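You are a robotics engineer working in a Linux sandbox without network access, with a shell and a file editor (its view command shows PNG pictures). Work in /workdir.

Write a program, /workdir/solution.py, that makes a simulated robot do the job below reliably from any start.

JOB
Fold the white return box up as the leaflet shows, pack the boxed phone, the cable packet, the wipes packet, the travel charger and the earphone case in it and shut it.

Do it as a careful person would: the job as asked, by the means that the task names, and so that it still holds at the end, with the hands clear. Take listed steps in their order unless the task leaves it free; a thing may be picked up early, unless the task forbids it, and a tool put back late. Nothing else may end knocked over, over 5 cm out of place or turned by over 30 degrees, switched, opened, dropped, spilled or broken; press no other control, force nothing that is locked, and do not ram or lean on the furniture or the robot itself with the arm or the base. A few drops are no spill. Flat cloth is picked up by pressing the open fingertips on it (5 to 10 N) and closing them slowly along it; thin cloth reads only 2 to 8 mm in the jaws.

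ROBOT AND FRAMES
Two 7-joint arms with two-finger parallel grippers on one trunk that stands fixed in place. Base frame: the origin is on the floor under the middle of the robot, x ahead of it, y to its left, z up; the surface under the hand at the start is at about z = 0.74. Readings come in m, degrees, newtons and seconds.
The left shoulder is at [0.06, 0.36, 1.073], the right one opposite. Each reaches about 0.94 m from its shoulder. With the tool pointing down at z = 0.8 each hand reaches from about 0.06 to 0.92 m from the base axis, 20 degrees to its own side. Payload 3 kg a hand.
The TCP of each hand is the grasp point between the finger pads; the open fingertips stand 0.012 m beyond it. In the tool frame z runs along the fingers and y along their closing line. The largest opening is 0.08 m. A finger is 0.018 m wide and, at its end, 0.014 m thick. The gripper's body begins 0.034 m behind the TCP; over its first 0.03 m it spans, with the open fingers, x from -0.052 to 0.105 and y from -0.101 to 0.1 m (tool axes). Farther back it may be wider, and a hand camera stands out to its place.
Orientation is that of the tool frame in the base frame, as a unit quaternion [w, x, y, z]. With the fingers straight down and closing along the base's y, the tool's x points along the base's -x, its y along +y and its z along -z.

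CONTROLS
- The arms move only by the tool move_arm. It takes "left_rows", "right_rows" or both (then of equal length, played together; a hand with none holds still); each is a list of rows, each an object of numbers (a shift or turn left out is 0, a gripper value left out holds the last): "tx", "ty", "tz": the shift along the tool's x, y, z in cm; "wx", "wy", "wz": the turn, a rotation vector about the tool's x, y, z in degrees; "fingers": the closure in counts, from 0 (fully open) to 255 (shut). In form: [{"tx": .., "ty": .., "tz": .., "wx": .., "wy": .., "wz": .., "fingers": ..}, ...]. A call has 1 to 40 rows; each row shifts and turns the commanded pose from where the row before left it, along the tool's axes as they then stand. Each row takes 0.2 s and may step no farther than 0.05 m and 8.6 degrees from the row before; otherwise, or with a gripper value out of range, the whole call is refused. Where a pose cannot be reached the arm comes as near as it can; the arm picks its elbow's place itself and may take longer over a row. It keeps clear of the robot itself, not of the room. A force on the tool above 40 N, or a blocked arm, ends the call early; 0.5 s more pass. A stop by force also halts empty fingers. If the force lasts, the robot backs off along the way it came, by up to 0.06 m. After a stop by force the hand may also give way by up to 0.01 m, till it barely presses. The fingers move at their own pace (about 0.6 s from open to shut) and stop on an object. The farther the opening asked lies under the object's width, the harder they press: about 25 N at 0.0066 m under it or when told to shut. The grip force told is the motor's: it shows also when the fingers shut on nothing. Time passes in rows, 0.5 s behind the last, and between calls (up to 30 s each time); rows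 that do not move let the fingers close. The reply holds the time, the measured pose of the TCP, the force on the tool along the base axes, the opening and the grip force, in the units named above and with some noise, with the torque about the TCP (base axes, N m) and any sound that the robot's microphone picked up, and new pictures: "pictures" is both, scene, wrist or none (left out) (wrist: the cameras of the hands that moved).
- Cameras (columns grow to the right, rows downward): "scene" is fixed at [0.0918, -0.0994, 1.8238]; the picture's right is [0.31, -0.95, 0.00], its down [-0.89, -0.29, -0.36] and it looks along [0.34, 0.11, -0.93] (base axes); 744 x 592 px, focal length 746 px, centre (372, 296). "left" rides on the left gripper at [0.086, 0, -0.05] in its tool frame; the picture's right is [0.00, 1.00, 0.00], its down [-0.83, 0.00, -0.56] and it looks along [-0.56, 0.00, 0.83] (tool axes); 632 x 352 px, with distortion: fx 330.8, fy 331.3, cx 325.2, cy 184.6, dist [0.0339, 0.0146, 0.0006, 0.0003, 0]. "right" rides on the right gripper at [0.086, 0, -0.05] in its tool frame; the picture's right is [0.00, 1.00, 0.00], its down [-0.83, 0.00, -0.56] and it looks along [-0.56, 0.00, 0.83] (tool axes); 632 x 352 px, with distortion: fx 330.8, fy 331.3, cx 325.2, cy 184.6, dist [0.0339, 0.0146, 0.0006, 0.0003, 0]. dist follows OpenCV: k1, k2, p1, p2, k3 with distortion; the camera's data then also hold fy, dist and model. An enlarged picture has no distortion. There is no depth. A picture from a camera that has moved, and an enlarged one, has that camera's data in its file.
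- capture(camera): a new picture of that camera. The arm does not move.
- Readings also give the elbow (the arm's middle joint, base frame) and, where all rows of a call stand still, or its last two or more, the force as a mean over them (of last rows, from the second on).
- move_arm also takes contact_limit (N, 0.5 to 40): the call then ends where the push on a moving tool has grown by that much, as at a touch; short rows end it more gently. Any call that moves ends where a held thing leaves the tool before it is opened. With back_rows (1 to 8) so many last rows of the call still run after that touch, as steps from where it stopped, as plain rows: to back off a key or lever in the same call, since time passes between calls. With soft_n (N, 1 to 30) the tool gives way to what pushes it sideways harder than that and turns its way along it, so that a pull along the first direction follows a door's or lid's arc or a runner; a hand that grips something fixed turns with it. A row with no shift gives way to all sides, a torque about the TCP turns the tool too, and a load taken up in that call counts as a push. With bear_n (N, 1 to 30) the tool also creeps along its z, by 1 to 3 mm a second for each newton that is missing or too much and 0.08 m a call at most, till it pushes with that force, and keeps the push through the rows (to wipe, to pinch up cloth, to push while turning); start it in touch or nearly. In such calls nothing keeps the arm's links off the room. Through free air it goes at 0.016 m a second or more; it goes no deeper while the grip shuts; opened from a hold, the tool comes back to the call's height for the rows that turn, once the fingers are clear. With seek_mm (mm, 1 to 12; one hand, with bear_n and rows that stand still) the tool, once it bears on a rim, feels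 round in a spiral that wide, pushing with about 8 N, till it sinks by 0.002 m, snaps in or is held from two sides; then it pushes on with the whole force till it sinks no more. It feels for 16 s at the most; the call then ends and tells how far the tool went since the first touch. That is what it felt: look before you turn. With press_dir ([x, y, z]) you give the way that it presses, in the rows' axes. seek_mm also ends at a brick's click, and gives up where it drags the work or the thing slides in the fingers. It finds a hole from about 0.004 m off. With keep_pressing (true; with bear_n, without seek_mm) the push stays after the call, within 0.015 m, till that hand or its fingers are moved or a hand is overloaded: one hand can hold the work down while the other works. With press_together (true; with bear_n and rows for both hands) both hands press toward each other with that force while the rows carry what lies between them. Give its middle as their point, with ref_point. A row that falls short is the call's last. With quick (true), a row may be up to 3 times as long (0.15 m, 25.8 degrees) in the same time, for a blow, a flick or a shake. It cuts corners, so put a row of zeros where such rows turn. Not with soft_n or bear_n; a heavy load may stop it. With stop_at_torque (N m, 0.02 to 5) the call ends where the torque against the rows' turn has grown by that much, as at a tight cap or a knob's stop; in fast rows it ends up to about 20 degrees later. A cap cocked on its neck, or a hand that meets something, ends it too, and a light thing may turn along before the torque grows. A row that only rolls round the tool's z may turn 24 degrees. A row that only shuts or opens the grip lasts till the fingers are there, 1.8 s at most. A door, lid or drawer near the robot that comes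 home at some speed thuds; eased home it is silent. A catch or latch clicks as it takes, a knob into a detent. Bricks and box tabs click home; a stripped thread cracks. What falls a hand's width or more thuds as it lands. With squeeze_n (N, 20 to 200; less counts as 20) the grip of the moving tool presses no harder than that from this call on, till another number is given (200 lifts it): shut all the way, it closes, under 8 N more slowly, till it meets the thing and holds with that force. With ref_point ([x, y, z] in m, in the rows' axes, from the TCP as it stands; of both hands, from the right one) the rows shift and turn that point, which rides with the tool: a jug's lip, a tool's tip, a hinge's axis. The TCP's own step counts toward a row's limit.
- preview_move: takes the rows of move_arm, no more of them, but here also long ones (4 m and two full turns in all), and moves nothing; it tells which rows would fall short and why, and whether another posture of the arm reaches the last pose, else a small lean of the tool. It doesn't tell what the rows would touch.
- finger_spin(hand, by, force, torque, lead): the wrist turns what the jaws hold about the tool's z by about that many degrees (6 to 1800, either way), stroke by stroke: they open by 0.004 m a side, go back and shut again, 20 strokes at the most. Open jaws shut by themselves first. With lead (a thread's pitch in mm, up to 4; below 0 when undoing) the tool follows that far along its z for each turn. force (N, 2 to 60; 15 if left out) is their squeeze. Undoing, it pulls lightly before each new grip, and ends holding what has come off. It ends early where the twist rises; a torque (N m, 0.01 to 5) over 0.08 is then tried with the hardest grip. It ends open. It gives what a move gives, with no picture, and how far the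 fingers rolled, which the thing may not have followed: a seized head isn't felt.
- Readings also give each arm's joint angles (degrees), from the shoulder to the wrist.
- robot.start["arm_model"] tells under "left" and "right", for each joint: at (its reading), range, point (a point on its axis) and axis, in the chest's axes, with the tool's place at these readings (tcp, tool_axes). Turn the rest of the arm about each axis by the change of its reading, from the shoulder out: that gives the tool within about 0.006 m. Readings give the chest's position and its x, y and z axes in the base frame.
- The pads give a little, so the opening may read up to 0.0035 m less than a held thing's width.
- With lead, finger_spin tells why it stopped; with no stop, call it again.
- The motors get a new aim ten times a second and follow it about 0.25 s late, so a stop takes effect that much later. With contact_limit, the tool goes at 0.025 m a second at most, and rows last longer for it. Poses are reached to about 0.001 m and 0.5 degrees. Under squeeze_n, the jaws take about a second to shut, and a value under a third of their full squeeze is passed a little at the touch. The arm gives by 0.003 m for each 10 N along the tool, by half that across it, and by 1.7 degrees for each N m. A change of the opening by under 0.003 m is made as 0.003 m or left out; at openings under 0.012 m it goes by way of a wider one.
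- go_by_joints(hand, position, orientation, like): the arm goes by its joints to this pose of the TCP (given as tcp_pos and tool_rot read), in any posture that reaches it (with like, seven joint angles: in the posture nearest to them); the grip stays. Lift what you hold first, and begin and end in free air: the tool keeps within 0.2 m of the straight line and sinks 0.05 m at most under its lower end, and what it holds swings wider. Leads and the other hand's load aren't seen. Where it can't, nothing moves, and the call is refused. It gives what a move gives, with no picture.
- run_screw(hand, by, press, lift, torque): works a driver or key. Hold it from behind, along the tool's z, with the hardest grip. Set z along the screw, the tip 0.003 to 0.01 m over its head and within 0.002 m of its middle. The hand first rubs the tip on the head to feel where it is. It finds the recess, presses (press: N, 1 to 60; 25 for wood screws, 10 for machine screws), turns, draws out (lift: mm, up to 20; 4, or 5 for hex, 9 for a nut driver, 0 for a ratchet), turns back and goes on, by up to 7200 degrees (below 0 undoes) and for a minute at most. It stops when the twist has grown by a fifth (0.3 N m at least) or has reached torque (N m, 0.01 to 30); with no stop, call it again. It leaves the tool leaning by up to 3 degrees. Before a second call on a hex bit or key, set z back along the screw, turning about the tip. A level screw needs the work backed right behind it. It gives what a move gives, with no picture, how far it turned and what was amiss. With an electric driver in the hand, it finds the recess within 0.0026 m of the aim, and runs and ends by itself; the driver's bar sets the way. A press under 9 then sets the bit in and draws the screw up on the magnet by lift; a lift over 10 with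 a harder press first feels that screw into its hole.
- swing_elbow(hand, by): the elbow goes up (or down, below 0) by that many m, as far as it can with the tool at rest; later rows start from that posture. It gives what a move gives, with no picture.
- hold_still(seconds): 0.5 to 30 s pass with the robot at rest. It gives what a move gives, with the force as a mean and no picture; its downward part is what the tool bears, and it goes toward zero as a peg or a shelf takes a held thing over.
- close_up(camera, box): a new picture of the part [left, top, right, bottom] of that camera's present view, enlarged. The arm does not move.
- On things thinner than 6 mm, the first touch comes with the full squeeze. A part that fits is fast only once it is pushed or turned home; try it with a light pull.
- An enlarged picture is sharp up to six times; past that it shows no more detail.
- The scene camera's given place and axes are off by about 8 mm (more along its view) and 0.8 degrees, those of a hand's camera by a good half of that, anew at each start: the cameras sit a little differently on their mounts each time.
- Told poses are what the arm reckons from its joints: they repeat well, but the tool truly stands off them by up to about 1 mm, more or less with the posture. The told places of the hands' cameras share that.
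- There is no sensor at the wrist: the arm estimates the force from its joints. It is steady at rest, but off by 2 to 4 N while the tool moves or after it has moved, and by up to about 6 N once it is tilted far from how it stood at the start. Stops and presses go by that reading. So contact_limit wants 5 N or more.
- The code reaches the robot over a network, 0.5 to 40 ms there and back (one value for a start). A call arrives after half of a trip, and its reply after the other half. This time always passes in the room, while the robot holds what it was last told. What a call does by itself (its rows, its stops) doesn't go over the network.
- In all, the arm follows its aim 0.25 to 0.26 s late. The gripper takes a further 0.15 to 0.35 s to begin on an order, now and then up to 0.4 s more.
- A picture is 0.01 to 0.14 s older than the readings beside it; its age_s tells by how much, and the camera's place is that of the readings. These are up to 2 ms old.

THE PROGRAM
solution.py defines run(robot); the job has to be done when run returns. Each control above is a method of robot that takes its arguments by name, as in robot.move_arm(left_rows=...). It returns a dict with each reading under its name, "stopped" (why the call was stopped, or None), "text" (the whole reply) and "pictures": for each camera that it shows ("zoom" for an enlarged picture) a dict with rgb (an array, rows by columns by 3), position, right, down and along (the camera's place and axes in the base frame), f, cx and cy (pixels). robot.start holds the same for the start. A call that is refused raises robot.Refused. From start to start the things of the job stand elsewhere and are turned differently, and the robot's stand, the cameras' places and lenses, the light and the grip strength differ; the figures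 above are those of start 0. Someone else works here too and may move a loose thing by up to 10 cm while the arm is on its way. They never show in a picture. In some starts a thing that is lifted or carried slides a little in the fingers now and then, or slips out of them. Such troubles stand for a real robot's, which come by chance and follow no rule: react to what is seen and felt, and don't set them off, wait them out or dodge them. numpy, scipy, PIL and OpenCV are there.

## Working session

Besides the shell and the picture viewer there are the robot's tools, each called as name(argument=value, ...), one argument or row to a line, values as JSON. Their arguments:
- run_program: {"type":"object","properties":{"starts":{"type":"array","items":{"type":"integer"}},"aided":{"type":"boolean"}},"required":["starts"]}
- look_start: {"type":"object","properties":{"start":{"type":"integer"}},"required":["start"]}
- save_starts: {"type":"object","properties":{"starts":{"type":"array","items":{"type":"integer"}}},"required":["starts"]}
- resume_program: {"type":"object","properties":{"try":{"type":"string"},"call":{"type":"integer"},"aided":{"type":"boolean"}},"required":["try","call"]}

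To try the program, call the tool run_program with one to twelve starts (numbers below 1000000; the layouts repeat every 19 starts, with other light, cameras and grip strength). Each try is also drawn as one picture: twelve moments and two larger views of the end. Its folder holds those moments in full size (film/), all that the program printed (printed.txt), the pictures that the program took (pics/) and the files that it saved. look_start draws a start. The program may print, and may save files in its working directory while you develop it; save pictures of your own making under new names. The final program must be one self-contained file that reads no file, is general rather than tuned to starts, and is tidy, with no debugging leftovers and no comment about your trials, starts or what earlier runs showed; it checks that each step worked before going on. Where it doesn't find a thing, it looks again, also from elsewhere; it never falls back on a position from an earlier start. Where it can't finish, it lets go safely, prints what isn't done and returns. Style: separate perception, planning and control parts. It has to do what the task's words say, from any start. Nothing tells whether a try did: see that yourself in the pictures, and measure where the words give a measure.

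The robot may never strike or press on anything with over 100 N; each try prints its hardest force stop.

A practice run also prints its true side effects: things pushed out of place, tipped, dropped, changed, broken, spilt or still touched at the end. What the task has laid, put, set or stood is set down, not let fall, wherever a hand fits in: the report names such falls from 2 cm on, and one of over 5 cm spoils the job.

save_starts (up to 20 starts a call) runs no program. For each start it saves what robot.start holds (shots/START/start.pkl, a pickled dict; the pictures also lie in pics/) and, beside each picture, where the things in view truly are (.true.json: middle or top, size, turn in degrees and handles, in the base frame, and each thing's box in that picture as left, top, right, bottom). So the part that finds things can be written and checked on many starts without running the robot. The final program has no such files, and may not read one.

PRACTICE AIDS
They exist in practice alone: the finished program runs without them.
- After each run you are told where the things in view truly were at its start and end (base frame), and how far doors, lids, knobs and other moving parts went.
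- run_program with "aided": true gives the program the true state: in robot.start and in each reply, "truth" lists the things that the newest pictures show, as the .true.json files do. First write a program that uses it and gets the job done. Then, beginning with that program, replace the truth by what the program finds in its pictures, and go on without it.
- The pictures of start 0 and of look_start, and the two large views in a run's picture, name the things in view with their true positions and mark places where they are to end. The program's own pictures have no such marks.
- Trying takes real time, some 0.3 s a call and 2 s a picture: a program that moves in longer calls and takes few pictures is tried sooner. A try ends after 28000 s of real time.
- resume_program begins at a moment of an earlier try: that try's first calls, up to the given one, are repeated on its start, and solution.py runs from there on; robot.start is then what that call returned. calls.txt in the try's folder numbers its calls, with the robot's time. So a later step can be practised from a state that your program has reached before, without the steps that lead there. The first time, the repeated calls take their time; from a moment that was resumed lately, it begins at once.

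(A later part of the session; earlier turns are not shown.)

```bash
cd /workdir; cat dev/src/7_fold.py; cat dev/src/6_work.py
```

```text
# ======================================================================================
# Control: folding and shutting the box
# ======================================================================================

CREASE_TIME = 6  # seconds that a fold is kept over-bent, so that it springs back less
PINCH_WIDTHS = 9.55, 9.7, 9.4, 9.55, 10.1, 9.1  # mm between the jaws at which the tabs may meet their slots
SHUT = {'back': 90, 'lid': 90, 'flap': 90}
LOCKED = {'front': 90, 'top': 87, 'inner': 93, ('side', 1): 89, ('side', -1): 89}


class Folder(Worker):
    """The steps of the leaflet."""

    def fold_until(self, name, angle, spot, action, expected, first=None):
        """Work on a panel, with the box held down at a spot, until it rests at this angle or beyond.

        Before each try, `first` sees to it that the fingers can get at the panel.
        """
        def attempt():
            if first:
                first()
            hand = self.hold(spot)
            if not done():
                self.expected = expected
                action(hand)
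                self.watch(hand)
                self.look(hand)

        def done():
            return self.box.fold(name) >= angle

        self.insist('folding the %s' % (name if isinstance(name, str) else name[0]), attempt, done, 8)

    def lift(self, name, edge, spot, angle=13):
        """Raise a flat panel off the table by pressing a finger's pad against its edge."""
        def pad_end(hand):
            pose = self.here(hand)
            point = pose.position + pose.axes @ vec(0, np.sign(pose.axes[:, 1] @ edge.out) * OPEN / 2, TIP)
            return (point - edge.hinge) @ edge.out - edge.width, point[2]

        def action(hand):
            way_in = [edge.pad(edge.width + 7 * MM, z * MM) for z in (50, 20, 8, 3, 0, -1.5)]
            cramped = hand == self.lid_hand and self.box.frame.to_base(edge.hinge)[0] < 0.385
            self.approach(hand, way_in + edge.lift(0, 0, 0, 52), 0 if cramped else 30)
            self.go(hand, way_in[:2])
            self.go(hand, way_in[2:])
            table, before, depth = pad_end(hand)[1], self.felt(hand) @ edge.out, 2.5 * MM
            self.go(hand, [edge.pad(edge.width + 2 * MM, table), edge.pad(edge.width - depth, table - 2.5 * MM)],
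                    step=MM)
            for _ in range(4):
                slack, force = pad_end(hand)[0], self.felt(hand) @ edge.out - before
                squeeze = slack + depth
                more = (17.5 - force) / np.clip(force / max(squeeze, 0.5 * MM), 1800, 7000)
                if force > 11:
                    break
                depth += min(more, 3 * MM)
                self.go(hand, [edge.pad(edge.width - depth, table - 2.5 * MM)], step=MM)
            arc = edge.lift(np.clip(slack, -5 * MM, 4 * MM), np.clip(squeeze + more, 2 * MM, 11 * MM), table, 52)
            self.go(hand, arc + [edge.pad(edge.width + 7 * MM, edge.width / 2 + 0.03, 0)])

        self.fold_until(name, angle, spot, action, {name: 20})

    def bend(self, name, edge, spot, top, angle, lift):
        """Push a raised panel over to `top` from outside, so that it springs back to `angle` or beyond."""
        def action(hand):
            start = np.clip(self.box.fold(name), 8, 70) + 2
            first = edge.bend(start).shifted(edge.out * 7 * MM)
            arc = [edge.bend(a) for a in (*np.linspace(start, top - 20, 10), *np.linspace(top - 15, top, 6))]
            self.approach(hand, [first] + arc)
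            self.go(hand, [first])
            self.go(hand, arc)
            self.arms.wait(CREASE_TIME)
            self.go(hand, [edge.bend(a) for a in np.linspace(top, 55, 5)] + [edge.bend(55).shifted(UP * 0.04)])
            self.box = self.box.folded({ear: -15 for ear in family(name) - {name}})

        self.fold_until(name, angle, spot, action, {name: angle + 4}, lift)

    def fold_sides(self):
        near = int(self.near[0])
        for k in (near, -near):
            self.lift(('side', k), side_edge(k, -0.065), ON_FLOOR)
        for k in (-near, near):
            self.bend(('side', k), side_edge(k, 0.02), ON_LID, 160, 84,
                      partial(self.lift, ('side', k), side_edge(k, -0.065), ON_FLOOR, 9))

    def fold_ears(self, end, spot):
        def action(hand):
            distance = self.box.frame.to_base(k * 0.1 * X)[0]
            way_in, pinch, way_out = ear_paths(k, end, np.clip(self.box.fold(name) - 15, -15, 50), distance)
            self.approach(hand, way_in)
            self.go(hand, way_in[:2])
            self.go(hand, way_in[2:], step=0.01)
            self.go(hand, [pinch])
            self.arms.wait(CREASE_TIME)
            self.go(hand, way_in[-1:])
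            self.go(hand, way_out)

        for k in int(self.near[0]), -int(self.near[0]):
            name = 'ear', k, end
            self.fold_until(name, 80, spot, action, {name: 90})

    def raise_front_wall(self):
        def action(hand):
            way_in, carry, way_back = front_paths(self.near)
            self.approach(hand, way_in + carry)
            self.go(hand, [way_in[0].shifted(UP * 0.02)])
            self.go(hand, way_in)
            self.go(hand, [STILL.opened(0)], squeeze_n=30)
            self.go(hand, carry)
            self.arms.wait(3)
            self.go(hand, way_back + [STILL.opened(0.05)])
            self.box = self.box.folded({'top': 5})

        self.fold_until('front', 30, ON_REAR_FLOOR, action, {'front': 45, 'inner': 28},
                        partial(self.lift, 'inner', inner_edge(self.near), ON_REAR_FLOOR, 9))

    def lock_front_wall(self):
        """Roll the inner wall over the ears, pinch the two walls until the tabs are over their slots, and press."""
        def squeeze(hand, poses, **options):
            return self.arms.attempt({hand: self.in_base(poses)}, **options)

        def seat(hand, clicks):
            aim = vec(0, -0.079, 0.016)
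            for _ in range(8):
                stopped = squeeze(hand, [Pose(aim)], step=2 * MM)
                self.arms.wait(1)
                if stopped or self.arms.clicks >= clicks:
                    break
                force = self.felt(hand)
                aim = aim + vec(force[0] / 6000, 0, -np.clip((35 - np.linalg.norm(force)) / 3000, 0, 3 * MM))
            return self.arms.clicks >= clicks

        def action(hand):
            path = (reroll_path if self.box.fold('top') > 30 else roll_path)(self.near)
            clicks, give = self.arms.clicks + 2, 1.35 * MM
            self.approach(hand, path)
            self.go(hand, path[:2])
            self.go(hand, path[2:-13], squeeze_n=35)
            self.box = self.box.folded({'top': 35})
            self.go(hand, path[-13:])
            self.arms.wait(3)
            for width in np.array(PINCH_WIDTHS) * MM:
                for _ in range(3):
                    squeeze(hand, [Pose(vec(0, -0.078, 0.029), None, 0.015)] + [STILL] * 3)
                    squeeze(hand, [Pose(vec(0, -0.079, 0.022), None, width - give)] + [STILL] * 6)
                    error = self.arms.pose(hand).opening - width
                    if abs(error) < 0.36 * MM:
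                        break
                    give += 0.5 * np.clip(error, -MM, MM)
                if seat(hand, clicks):
                    self.box, self.expected = self.box.folded(LOCKED), {}
                    break
            self.go(hand, [STILL.opened(0.04), STILL, STILL])

        self.fold_until('front', LOCKED['front'], ON_LID, action, {'front': 50, 'inner': 75})

    def raise_lid(self):
        """Stand the back wall and the lid up, with the flap's raised edge as the handle."""
        def action(hand):
            path = stand_path(self.box, 92)
            self.approach(hand, path)
            self.go(hand, path)
            self.arms.wait(1)
            self.go(hand, path[:-6:-1] + [path[-5].shifted(Y * 0.12)])

        self.fold_until('back', 12, ON_WALL_LEANING, action, {'back': 21, 'lid': 10},
                        partial(self.lift, 'flap', flap_edge(self.near), ON_LID_HINGE, 14))

    def push_out(self):
        """Push the tray away from the robot, if the wings are to be folded farther out."""
        def distance():
            return wings_frame(self.room, self.box.frame).x - self.box.frame.x

        def action():
            self.inspect()
            self.retire(self.lid_hand)
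            path = push_path(self.near, distance())
            self.approach(self.front_hand, path)
            self.go(self.front_hand, path[:1])
            self.go(self.front_hand, path[1:], step=6 * MM)
            self.box = self.box.moved(self.box.frame._replace(x=self.box.frame.x + distance()))
            self.inspect()

        self.insist('pushing the box out', action,
                    lambda: self.box.frame.x > max(0.47, self.room.near + 0.158) or distance() < 0.01)

    def fold_lid_rims(self):
        self.push_out()
        for k in int(self.near[0]), -int(self.near[0]):
            self.bend(('wing', k), wing_edge(k, 0.253), ON_LID_ROOT, 152, 81,
                      partial(self.lift, ('wing', k), wing_edge(k, 0.226), ON_LID_ROOT))
        self.bend('flap', flap_edge(Y), ON_LID_ROOT, 108, 54,
                  partial(self.lift, 'flap', flap_edge(self.near), ON_LID_ROOT, 9))

    def crease_lid(self):
        """Stand the lid up and bend it forward, so that it stays half raised."""
        hand = self.hold(ON_WALL_LEANING)
        path = stand_path(self.box, 90) + crease_path((90, lid) for lid in np.linspace(5, 43, 7))
        self.approach(hand, path)
        self.expected = {'back': 33, 'lid': 19}
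        self.go(hand, path)
        self.arms.wait(3)
        self.go(hand, crease_path([(90, 35), (90, 25), (75, 22), (60, 22), (45, 20), (30, 20)]))
        self.go(hand, [self.here(hand).shifted(vec(0, 0.04, 0.04))])
        self.watch(hand)
        self.look(hand)

    def tuck_lid(self):
        """Lower the lid with one hand while the other bends the flap in behind the front wall."""
        front, hand, near = self.front_hand, self.hold(ON_WALL_LEANING), self.near
        back, lid = min(30, self.box.fold('back')), self.box.fold('lid')
        swing = [on_lid(near, b, max(lid, 15 + b / 6), 0.135, 35) for b in np.linspace(back, 90, 8)]
        swing += [on_lid(near, 90, *values) for values in ((36, 0.12, 36), (41, 0.1, 40), (45, 0.085, 45))]
        first = swing[0].shifted(Y * 0.03)
        self.approach(hand, [first] + swing + [caliper(near, lid) for lid in (50, 93, 50)] + swing[-1:])
        self.go(hand, [first.shifted(UP * 0.04), first])
        self.expected = {'back': 36, 'lid': 45}
        self.go(hand, swing)
        self.held = None
        self.go(front, [self.here(front).shifted(by * MM) for by in (UP * 3, vec(0, -30, 8))]
                + [Pose(vec(0, -0.14, 0.11), None, 0.06)])
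        self.go(hand, [caliper(near, 50).shifted(Y * 4 * MM), caliper(near, 56)], step=0.01)
        self.go(front, [on_flap(56, 55).shifted(vec(0, -0.02, 0.012)), on_flap(56, 55)])
        folds = [(56, flap) for flap in (60, 70, 80, 90, 98, 105, 105)]
        folds += [(58, 107), (60, 108), (63, 108), (66, 108), (66, 108), (69, 108), (72, 107), (75, 106), (75, 106)]
        away = [on_flap(75, 106).shifted(by * MM) for by in (vec(0, -4, 0), vec(0, -38, 10))]
        self.arms.move({front: self.in_base([on_flap(*pair) for pair in folds] + away),
                        hand: self.in_base([caliper(near, lid) for lid in [*(pair[0] for pair in folds), 77, 79]])})
        self.go(hand, [caliper(near, lid) for lid in (85, 90, 93)], step=3 * MM)
        self.arms.wait(CREASE_TIME)
        self.go(hand, [caliper(near, 93).shifted(vec(0, 3, 5) * MM)])
        self.go(hand, [self.here(hand).at_height(0.15)])
        self.check_shut()

    def check_shut(self):
        """See from the front that the lid has stayed down."""
        self.arms.wait(3)
        self.watch(self.front_hand)
        views = [self.eyes.view(self.front_hand)]
        box = locate_box(views, self.box.folded(SHUT), {'back': (78, 98), 'lid': (78, 100)})
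        if not (box and box.fold('back') + box.fold('lid') > 173 and board_share(views, box, 'lid') > 0.7):
            raise Failed('the lid has sprung open')
        self.box, self.expected = box, {}

    def shut(self):
        self.insist('creasing the lid', self.crease_lid)
        self.insist('shutting the lid', self.tuck_lid)


# ======================================================================================
# Control: skills that all steps share
# ======================================================================================

class Worker:
    """Keeps what is known of the table, and looks, travels and holds the box down."""

    def __init__(self, robot):
        self.arms = Arms(robot)
        self.eyes = Eyes(self.arms)
        self.overview = self.room = self.planner = self.box = self.held = None
        self.things, self.packed = {}, []
        self.fallen = {}  # the things that have left the fingers unasked, with their levels and tilts
        self.expected = {}  # the folds that are being worked on, with the angles that they should get

    @property
    def front_hand(self):
        return 'left' if abs(wrap(self.box.frame.yaw)) > 90 else 'right'

    @property
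    def lid_hand(self):
        return OTHER[self.front_hand]

    @property
    def near(self):
        """The box's x or -x, whichever points toward the robot."""
        return X * SIDE[self.front_hand]

    def insist(self, what, action, done=None, tries=3):
        """Do the action until it goes through and, if there is a test for that, until it is done."""
        for _ in range(tries):
            if done and done():
                return
            try:
                action()
                if not done:
                    return
            except Failed as failure:
                print('Trouble %s: %s.' % (what, failure))
                self.let_go()
        if not (done and done()):
            raise Failed('no success in %s' % what)

    # ---- moving ----

    def in_base(self, poses):
        return [pose.to_base(self.box.frame) for pose in poses]

    def go(self, hand, poses, **options):
        """Move through poses given in the box frame."""
        self.arms.move({hand: self.in_base(poses)}, **options)

    def here(self, hand):
        return self.arms.pose(hand).from_base(self.box.frame)

    def felt(self, hand):
        return self.arms.force(hand) @ self.box.frame.axes

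    def floor_under(self, frame):
        """How high a thing at this frame lies over the table."""
        x, y, _ = self.box.frame.from_base(frame.origin)
        return BOARD if abs(x) < 0.1 and abs(y) < 0.08 else 0.0

    def level(self, name):
        return self.fallen[name][0] if name in self.fallen else self.floor_under(self.things[name])

    def obstacles(self, apart=None):
        """Points on the box and on the things, but for one."""
        things = [THINGS[name].points(frame) + UP * self.level(name)
                  for name, frame in self.things.items() if name != apart]
        folding = [self.box.folded(self.expected).points(family(*self.expected))] if self.expected else []
        return np.concatenate([self.box.points(set(PANELS) - {'floor'}), *folding, *things])

    def rise(self, hand):
        """Take the hand straight up until it is clear of what is near."""
        aim, now = self.arms.aims[hand], self.arms.pose(hand)
        height = clear_height(now.position, self.obstacles())
        if aim.position[2] < height - 5 * MM:
            self.arms.move({hand: [Pose(now.position + UP * 2 * MM), Pose(now.position).at_height(height)]})

    def travel(self, hand, poses, twist=0):
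        """Go through free air to above the first of these poses, into a posture that suits them all."""
        obstacles, other = self.obstacles(), self.arms.posture(OTHER[hand])
        poses = from_above(poses, obstacles)
        posture, margin = self.planner.posture_for(hand, poses, other, twist, self.arms.shunned)
        if margin < TIGHT:
            raise Failed('the %s arm has no room there' % hand)
        self.rise(hand)
        way, margin = self.planner.trip(self.arms.posture(hand), posture, other, obstacles)
        if margin < TIGHT:
            raise Failed('the %s arm finds no way there' % hand)
        self.arms.swing(way, poses[0])

    def approach(self, hand, poses, twist=30):
        """Travel to above the first of these poses in the box frame."""
        self.travel(hand, self.in_base([pose for pose in poses if pose.position is not None]), twist)

    def visit(self, hand, pose, twist=0):
        """Travel to a pose in free air, unless the hand is there."""
        now = self.arms.pose(hand)
        if np.linalg.norm(now.position - pose.position) > 0.012 or np.abs(now.axes - pose.axes).max() > 0.05:
            self.travel(hand, [pose], twist)

    def retire(self, hand, number=0):
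        self.visit(hand, outlook(hand, number))

    def watch(self, hand, spot=None):
        """Go to where the hand's camera sees the box from the hand's own side, or a raised lid from the near side."""
        spot, box = spot or self.held, self.box.folded(self.expected)
        slope = box.fold('back') + box.fold('lid')
        place, camera = (-0.13 * Y, -Y) if hand == self.front_hand else ((spot.watch if spot else 0.2) * Y, Y)
        if hand == self.lid_hand and slope > 12:
            place, camera = (spot.watch if spot else 0.18) * Y + 0.04 * self.near, self.near
        height = max(0.16, self.obstacles()[:, 2].max() - TABLE_Z + 0.06)
        self.visit(hand, Pose(place + UP * height, tool(camera), OPEN).to_base(self.box.frame), 30)

    def let_go(self):
        """Open both hands and take them up, clear of everything."""
        self.forget_hold()
        for hand in HANDS:
            opening = self.arms.pose(hand).opening
            self.arms.attempt({hand: [STILL.opened(min(OPEN, opening + 0.012))]})
            self.rise(hand)

    # ---- looking ----

    def sight_nearby(self, view, name):
        """A sighting of a thing not far from where it was, or None."""
        def nearby(place):
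            return np.linalg.norm(place - frame.origin) < 0.16 and self.room.bears(place)

        frame = self.things[name]
        return sight_thing(view, name, nearby, self.floor_under(frame), name in self.fallen)

    def note(self, name, seen):
        before = self.things.get(name, seen.frame)
        self.things[name] = seen.frame._replace(yaw=before.yaw + wrap(seen.frame.yaw - before.yaw, 180))
        if name in self.fallen:
            self.fallen[name] = seen.level, seen.tilt

    def notice(self, view):
        """Note where the things on the table lie, as far as this view shows them whole."""
        for name in self.things:
            if name not in self.packed:
                seen = self.sight_nearby(view, name)
                if seen and seen.whole > 0.9:
                    self.note(name, seen)

    def look(self, *hands):
        """Find the box anew from where these hands are, and if need be from other places."""
        guess = self.box.folded(self.expected)
        springy = ['back', 'lid'] * ('back' in guess.folds and not guess.fold('tip'))
        angles = {name: (self.box.fold(name), guess.fold(name)) for name in [*self.expected, *springy]}
        spans = {name: (min(pair) - 10, max(pair) + 12) for name, pair in angles.items()}
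        views, start = [self.eyes.view(hand) for hand in hands], self.here(hands[0]).opened(OPEN)
        for shift in (self.near * 0.07 + UP * 0.06, -self.near * 0.06 + UP * 0.06, UP * 0.16, None):
            found = locate_box(views, guess, spans)
            if found:
                self.box, self.expected = found, {}
                return self.notice(views[0])
            if shift is not None and self.planner.room_for(hands[0], self.in_base([start.shifted(shift)]),
                                                           self.arms.posture(OTHER[hands[0]])) >= EASY:
                self.approach(hands[0], [start.shifted(shift)])
                views.append(self.eyes.view(hands[0]))
        raise Failed('the box is not in sight')

    def inspect(self, spot=None):
        """Look at the box with both hands, each from its own side."""
        self.release()
        middle = self.box.frame.to_base(0.03 * Y)
        for hand in sorted(HANDS, key=lambda hand: SIDE[hand] * (self.arms.pose(hand).position - middle)[1]):
            self.watch(hand, spot if spot and hand != self.holder(spot) else None)
        self.look(self.lid_hand, self.front_hand)

    # ---- holding the box down ----

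    def holder(self, spot):
        return self.lid_hand if spot.camera[1] > 0 else self.front_hand

    def hold(self, spot):
        """Press the box down with one hand, watched by the other, which is returned."""
        def stayed():
            self.look(worker)
            return np.linalg.norm(self.box.frame.origin - frame.origin) < 8 * MM

        hand = self.holder(spot)
        worker = OTHER[hand]
        for _ in range(3):
            if self.held is not spot:
                self.inspect(spot)
                frame = self.box.frame
                self.approach(hand, [spot.pose()], spot.twist)
                if stayed():
                    self.press(hand, spot)
                    if not stayed():
                        self.release()
            if self.held is spot:
                return worker
        raise Failed('the box does not stay under the hand')

    def press(self, hand, spot):
        pose = spot.pose()
        rise = self.box.fold('back') + 10 if spot is ON_LID_ROOT else 0
        way_down = [spot.pose(angle).shifted(UP * 0.012) for angle in np.linspace(rise, 0, 1 + int(rise / 8))]
        self.go(hand, [way_down[0].at_height(self.here(hand).position[2]), way_down[0].shifted(UP * 0.03)])
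        self.go(hand, way_down + [pose.shifted(UP * 5 * MM)], contact_limit=12)
        self.go(hand, [pose.shifted(UP * MM)])
        before = self.felt(hand)
        pose = pose.shifted(-UP * 6 * MM)
        self.go(hand, [pose], step=3.5 * MM)
        push = self.felt(hand) - before
        deeper = np.clip((spot.force - push[2]) / max(push[2], 8) * 6 * MM, -3 * MM, 7 * MM)
        self.go(hand, [pose.shifted(vec(*push[:2] / 4000, -deeper))], step=3 * MM)
        if (self.felt(hand) - before)[2] < spot.force / 2:
            raise Failed('the hand does not bear on the box')
        self.held = spot
        if spot is ON_LID_ROOT and 'back' in self.box.folds:
            self.box = self.box.folded({'tip': self.box.fold('back') + 1, 'back': 0, 'lid': 1})

    def forget_hold(self):
        """Once the hand is off, a tray that has reared up drops back and raises the lid instead."""
        self.held = None
        if self.box.fold('tip'):
            self.box = self.box.folded({'back': self.box.fold('tip'), 'lid': 8, 'tip': 0})

    def release(self):
        """Take the holding hand off the box and back to its own side."""
        if self.held:
            spot, lid_was_down = self.held, self.box.fold('tip')
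            self.forget_hold()
            if lid_was_down:
                self.watch(self.lid_hand, spot)
            self.watch(self.holder(spot))
```

```bash
cd /workdir; cat dev/src/0_head.py dev/src/1_models.py
```

```text
"""Fold the white return box as its leaflet shows, pack five things in it and shut it.

Lengths are in metres and angles in degrees. The box frame has its origin on the table under the
middle of the box's floor, x across the box, y toward the lid and z up.
"""
import itertools
from collections import namedtuple
from functools import partial

import cv2
import numpy as np
from scipy.optimize import least_squares
from scipy.spatial.transform import Rotation

# ======================================================================================
# Geometry
# ======================================================================================

MM = 0.001
X, Y, UP = np.eye(3)
TABLE_Z = 0.74
HANDS = ('left', 'right')
SIDE = {'left': 1, 'right': -1}
OTHER = {'left': 'right', 'right': 'left'}


class Failed(Exception):
    """A step did not work."""


def vec(*values):
    return np.array(values, float)


def unit(v):
    return np.asarray(v, float) / np.linalg.norm(v)


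def cos_sin(angle):
    return np.cos(np.radians(angle)), np.sin(np.radians(angle))


def wrap(angle, period=360):
    return (angle + period / 2) % period - period / 2


def ramp(value, low, high):
    """0 up to `low`, 1 from `high` on, and linear between."""
    return float(np.clip((value - low) / (high - low), 0, 1))


def turn(axis, angle):
    """Matrix of a turn about a unit axis."""
    x, y, z = axis
    k = np.array([[0, -z, y], [z, 0, -x], [-y, x, 0]])
    c, s = cos_sin(angle)
    return np.eye(3) + s * k + (1 - c) * k @ k


def from_rotvec(v):
    return Rotation.from_rotvec(np.radians(v)).as_matrix()


def to_rotvec(matrix):
    return np.degrees(Rotation.from_matrix(matrix).as_rotvec())


def edge_normals(polygon):
    """Outward unit normals of the edges of a convex polygon, each from a corner to the next."""
    along = np.roll(polygon, -1, 0) - polygon
    normals = np.column_stack([along[:, 1], -along[:, 0]]) / np.linalg.norm(along, axis=1)[:, None]
    return normals * np.sign(((polygon - polygon.mean(0)) * normals).sum(1))[:, None]


def outside(points, polygon):
    """About how far points lie outside a convex polygon in the xy plane; below 0 inside."""
    normals = edge_normals(polygon[:, :2])
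    return (points[..., :2] @ normals.T - (polygon[:, :2] * normals).sum(1)).max(-1)


def polygon_gap(a, b):
    """About how far two convex polygons in the xy plane lie apart; below 0 where they overlap."""
    def one_way(p, q):
        normals = edge_normals(p[:, :2])
        return ((q[:, :2] @ normals.T).min(0) - (p[:, :2] * normals).sum(1)).max()
    return max(one_way(a, b), one_way(b, a))


def rectangle(x0, x1, y0, y1):
    return np.array([[x0, y0, 0], [x1, y0, 0], [x1, y1, 0], [x0, y1, 0]], float)


class Frame(namedtuple('Frame', 'x y yaw')):
    """A place and heading on the table."""

    @property
    def origin(self):
        return vec(self.x, self.y, TABLE_Z)

    @property
    def axes(self):
        return turn(UP, self.yaw)

    def to_base(self, points):
        return np.asarray(points) @ self.axes.T + self.origin

    def from_base(self, points):
        return (np.asarray(points) - self.origin) @ self.axes


# ======================================================================================
# Models: the box and the things to pack
# ======================================================================================

BOARD = 3 * MM
Panel = namedtuple('Panel', 'parent hinge out outline')


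def blank_panels():
    """The panels of the flat blank. Each folds up about a hinge that lies across its `out`."""
    def panel(parent, hinge, out, outline):
        return Panel(parent, vec(*hinge, 1.5) * MM, out, np.array(outline, float) * MM)

    def strip(parent, y0, y1, w0, w1):
        return panel(parent, (0, y0), Y * np.sign(y1 - y0), [(-w0, y0), (w0, y0), (w1, y1), (-w1, y1)])

    panels = {'floor': strip(None, -81.5, 81.5, 101.5, 101.5),
              'front': strip('floor', -81.5, -134.5, 103.5, 103.5),
              'top': strip('front', -134.5, -141, 99.5, 99.5),
              'inner': strip('top', -141, -192.5, 99, 96),
              'back': strip('floor', 81.5, 134.5, 102, 102),
              'lid': strip('back', 134.5, 288, 98, 98),
              'flap': strip('lid', 288, 332.5, 92.5, 80.5)}
    side = np.array([(101.5, -79), (154.5, -79), (154.5, 79), (101.5, 79)])
    ear = np.array([(105.5, 78), (153, 78), (153, 118), (143, 138), (105.5, 138)])
    wing = np.array([(97, 141), (106, 142.5), (114, 148), (122, 155.5), (132, 170.5), (142.5, 189),
                     (142.5, 263.5), (97, 281)])
    for k in (1, -1):
        panels['side', k] = panel('floor', (k * 101.5, 0), k * X, side * (k, 1))
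        panels['wing', k] = panel('lid', (k * 97, 0), k * X, wing * (k, 1))
        for end in (1, -1):
            panels['ear', k, end] = panel(('side', k), (0, end * 78), end * Y, ear * (k, end))
    return panels


def rim_samples(panels, spacing=5 * MM):
    """Points along the panels' cut edges and hinges: panel, place, outward way, and the hinge if on one."""
    samples = {}
    for name, panel in panels.items():
        points, normals, hinges = [], [], []
        meeting = [n for n, p in panels.items() if p.parent == name] + ([name] if panel.parent else [])
        corners = panel.outline
        for a, b, normal in zip(corners, np.roll(corners, -1, 0), edge_normals(corners)):
            count = max(1, int(np.linalg.norm(b - a) / spacing))
            on = [n for n in meeting if all(abs((vec(*c, 0) - panels[n].hinge) @ panels[n].out) < 2 * MM
                                            for c in (a, b))]
            for share in (np.arange(count) + 0.5) / count:
                point = a + (b - a) * share
                on_tab = name == 'inner' and normal[1] < -0.9 and 0.039 < abs(point[0]) < 0.073
                points.append((*(point + normal * 3 * MM * on_tab), BOARD / 2))
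                normals.append((*normal, 0))
                hinges.append(on[0] if on else None)
        samples[name] = np.array(points), np.array(normals), hinges
    return samples


PANELS = blank_panels()
RIMS = rim_samples(PANELS)


def family(*names):
    """These panels and all that hang on them."""
    found = set(names)
    for name, panel in PANELS.items():
        if panel.parent in found:
            found.add(name)
    return found


class Box(namedtuple('Box', 'frame folds')):
    """The box's place and its fold angles by panel; 'tip' is how far the tray rears up about its back hinge."""

    def fold(self, name):
        return self.folds.get(name, 0.0)

    def moved(self, frame):
        return Box(frame, self.folds)

    def folded(self, folds):
        return Box(self.frame, {**self.folds, **folds})

    def placements(self):
        """For each panel the turn and shift that take it from the flat blank to the base frame."""
        placed = {}
        for name, panel in PANELS.items():
            if panel.parent is None:
                axes, origin = self.frame.axes, self.frame.origin
                hinge, bend = PANELS['back'].hinge, turn(X, -self.fold('tip'))
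            else:
                axes, origin = placed[panel.parent]
                angle = self.fold(name) + (self.fold('tip') if name == 'back' else 0)
                hinge, bend = panel.hinge, turn(np.cross(panel.out, UP), angle)
            placed[name] = axes @ bend, origin + axes @ (hinge - bend @ hinge)
        return placed

    def points(self, panels=PANELS):
        """Points on these panels and along their rims, in the base frame."""
        placed = self.placements()
        rims = {name: RIMS[name][0] for name in panels}
        return np.concatenate([np.vstack([rim, *np.linspace(rim[::3], rim.mean(0), 4)[1:3]]) @ placed[name][0].T
                               + placed[name][1] for name, rim in rims.items()])


class Thing(namedtuple('Thing', 'size corner edge tests')):
    """A block with rounded corners and edges, and tests for its warmth, green and light against the table's."""

    def footprint(self, frame, margin=0.0):
        length, width = self.size[:2] / 2 + margin
        return frame.to_base(rectangle(-length, length, -width, width))

    def points(self, frame):
        """Points along the rim of its top, in the base frame."""
        corners = self.footprint(frame) + UP * self.size[2]
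        return np.linspace(corners, np.roll(corners, 1, 0), 16).reshape(-1, 3)

    def core(self):
        """Points round its middle whose hull, grown by the edge radius, is its shape."""
        arc = np.column_stack([*cos_sin(np.linspace(0, 90, 5)), np.zeros(5)]) * (self.corner - self.edge)
        octant = arc + self.size / 2 - vec(self.corner, self.corner, self.edge)
        return np.concatenate([octant * k for k in itertools.product((-1, 1), repeat=3)])


def black(limit, warmest=1):
    """A test for black; the lower the limits, the less shadow passes it."""
    return lambda warm, green, light: ((light + 1.5 * warm < limit) & (light < 0) & (warm > -0.9) & (warm < warmest)
                                       & (np.abs(green) < 0.25))


THINGS = {
    'wipes packet': Thing(vec(55, 40, 18) * MM, MM, MM, [lambda warm, green, light: (green > 0.28) & (warm < 0)]),
    'earphone case': Thing(vec(54, 42, 22) * MM, 13 * MM, 5 * MM,
                           [lambda warm, green, light: (green < -0.15) & (warm > -0.65) & (light > -0.8)]),
    'travel charger': Thing(vec(46, 34, 22) * MM, 2 * MM, 2 * MM,
                            [black(-0.7), black(-0.9), black(-1.2), black(-0.7, -0.48)]),
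    'cable packet': Thing(vec(80, 34, 20) * MM, MM, MM, [lambda warm, green, light: (warm > 0.5) & (green > 0.05)]),
    'boxed phone': Thing(vec(132, 58, 17) * MM, MM, MM,
                         [lambda warm, green, light: (warm < -0.8) & (np.abs(green) < 0.3)])}
BOARD_WARMTH = -0.44
LEAFLET_WIDTH, LEAFLET_HEIGHT, LEAFLET_DEPTH = 0.42, 0.27, 0.125


class Room(namedtuple('Room', 'near right left leaflet')):
    """The bare table's near, right and left bounds (a wall stands on the right) and the leaflet's foot."""

    def inset(self, points):
        """How far points lie within the bare table."""
        return np.min([points[..., 0] - self.near, points[..., 1] - self.right, self.left - points[..., 1]], 0)

    def bears(self, place):
        """Whether a thing may lie there."""
        return self.inset(place) > -0.02 and self.leaflet_gap(place) > 0

    def leaflet_gap(self, points):
        """About how far points lie from the leaflet, which stands like a tent."""
        x, y, z = np.moveaxis(self.leaflet.from_base(points), -1, 0)
        slope = (np.abs(x - LEAFLET_DEPTH) - LEAFLET_DEPTH) * LEAFLET_HEIGHT + z * LEAFLET_DEPTH
        gaps = np.array([slope / np.hypot(LEAFLET_HEIGHT, LEAFLET_DEPTH), np.abs(y) - LEAFLET_WIDTH / 2])
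        beside = np.where(gaps.min(0) > 0, np.hypot(*gaps), gaps.max(0))
        return np.maximum(beside, z - LEAFLET_HEIGHT)
```

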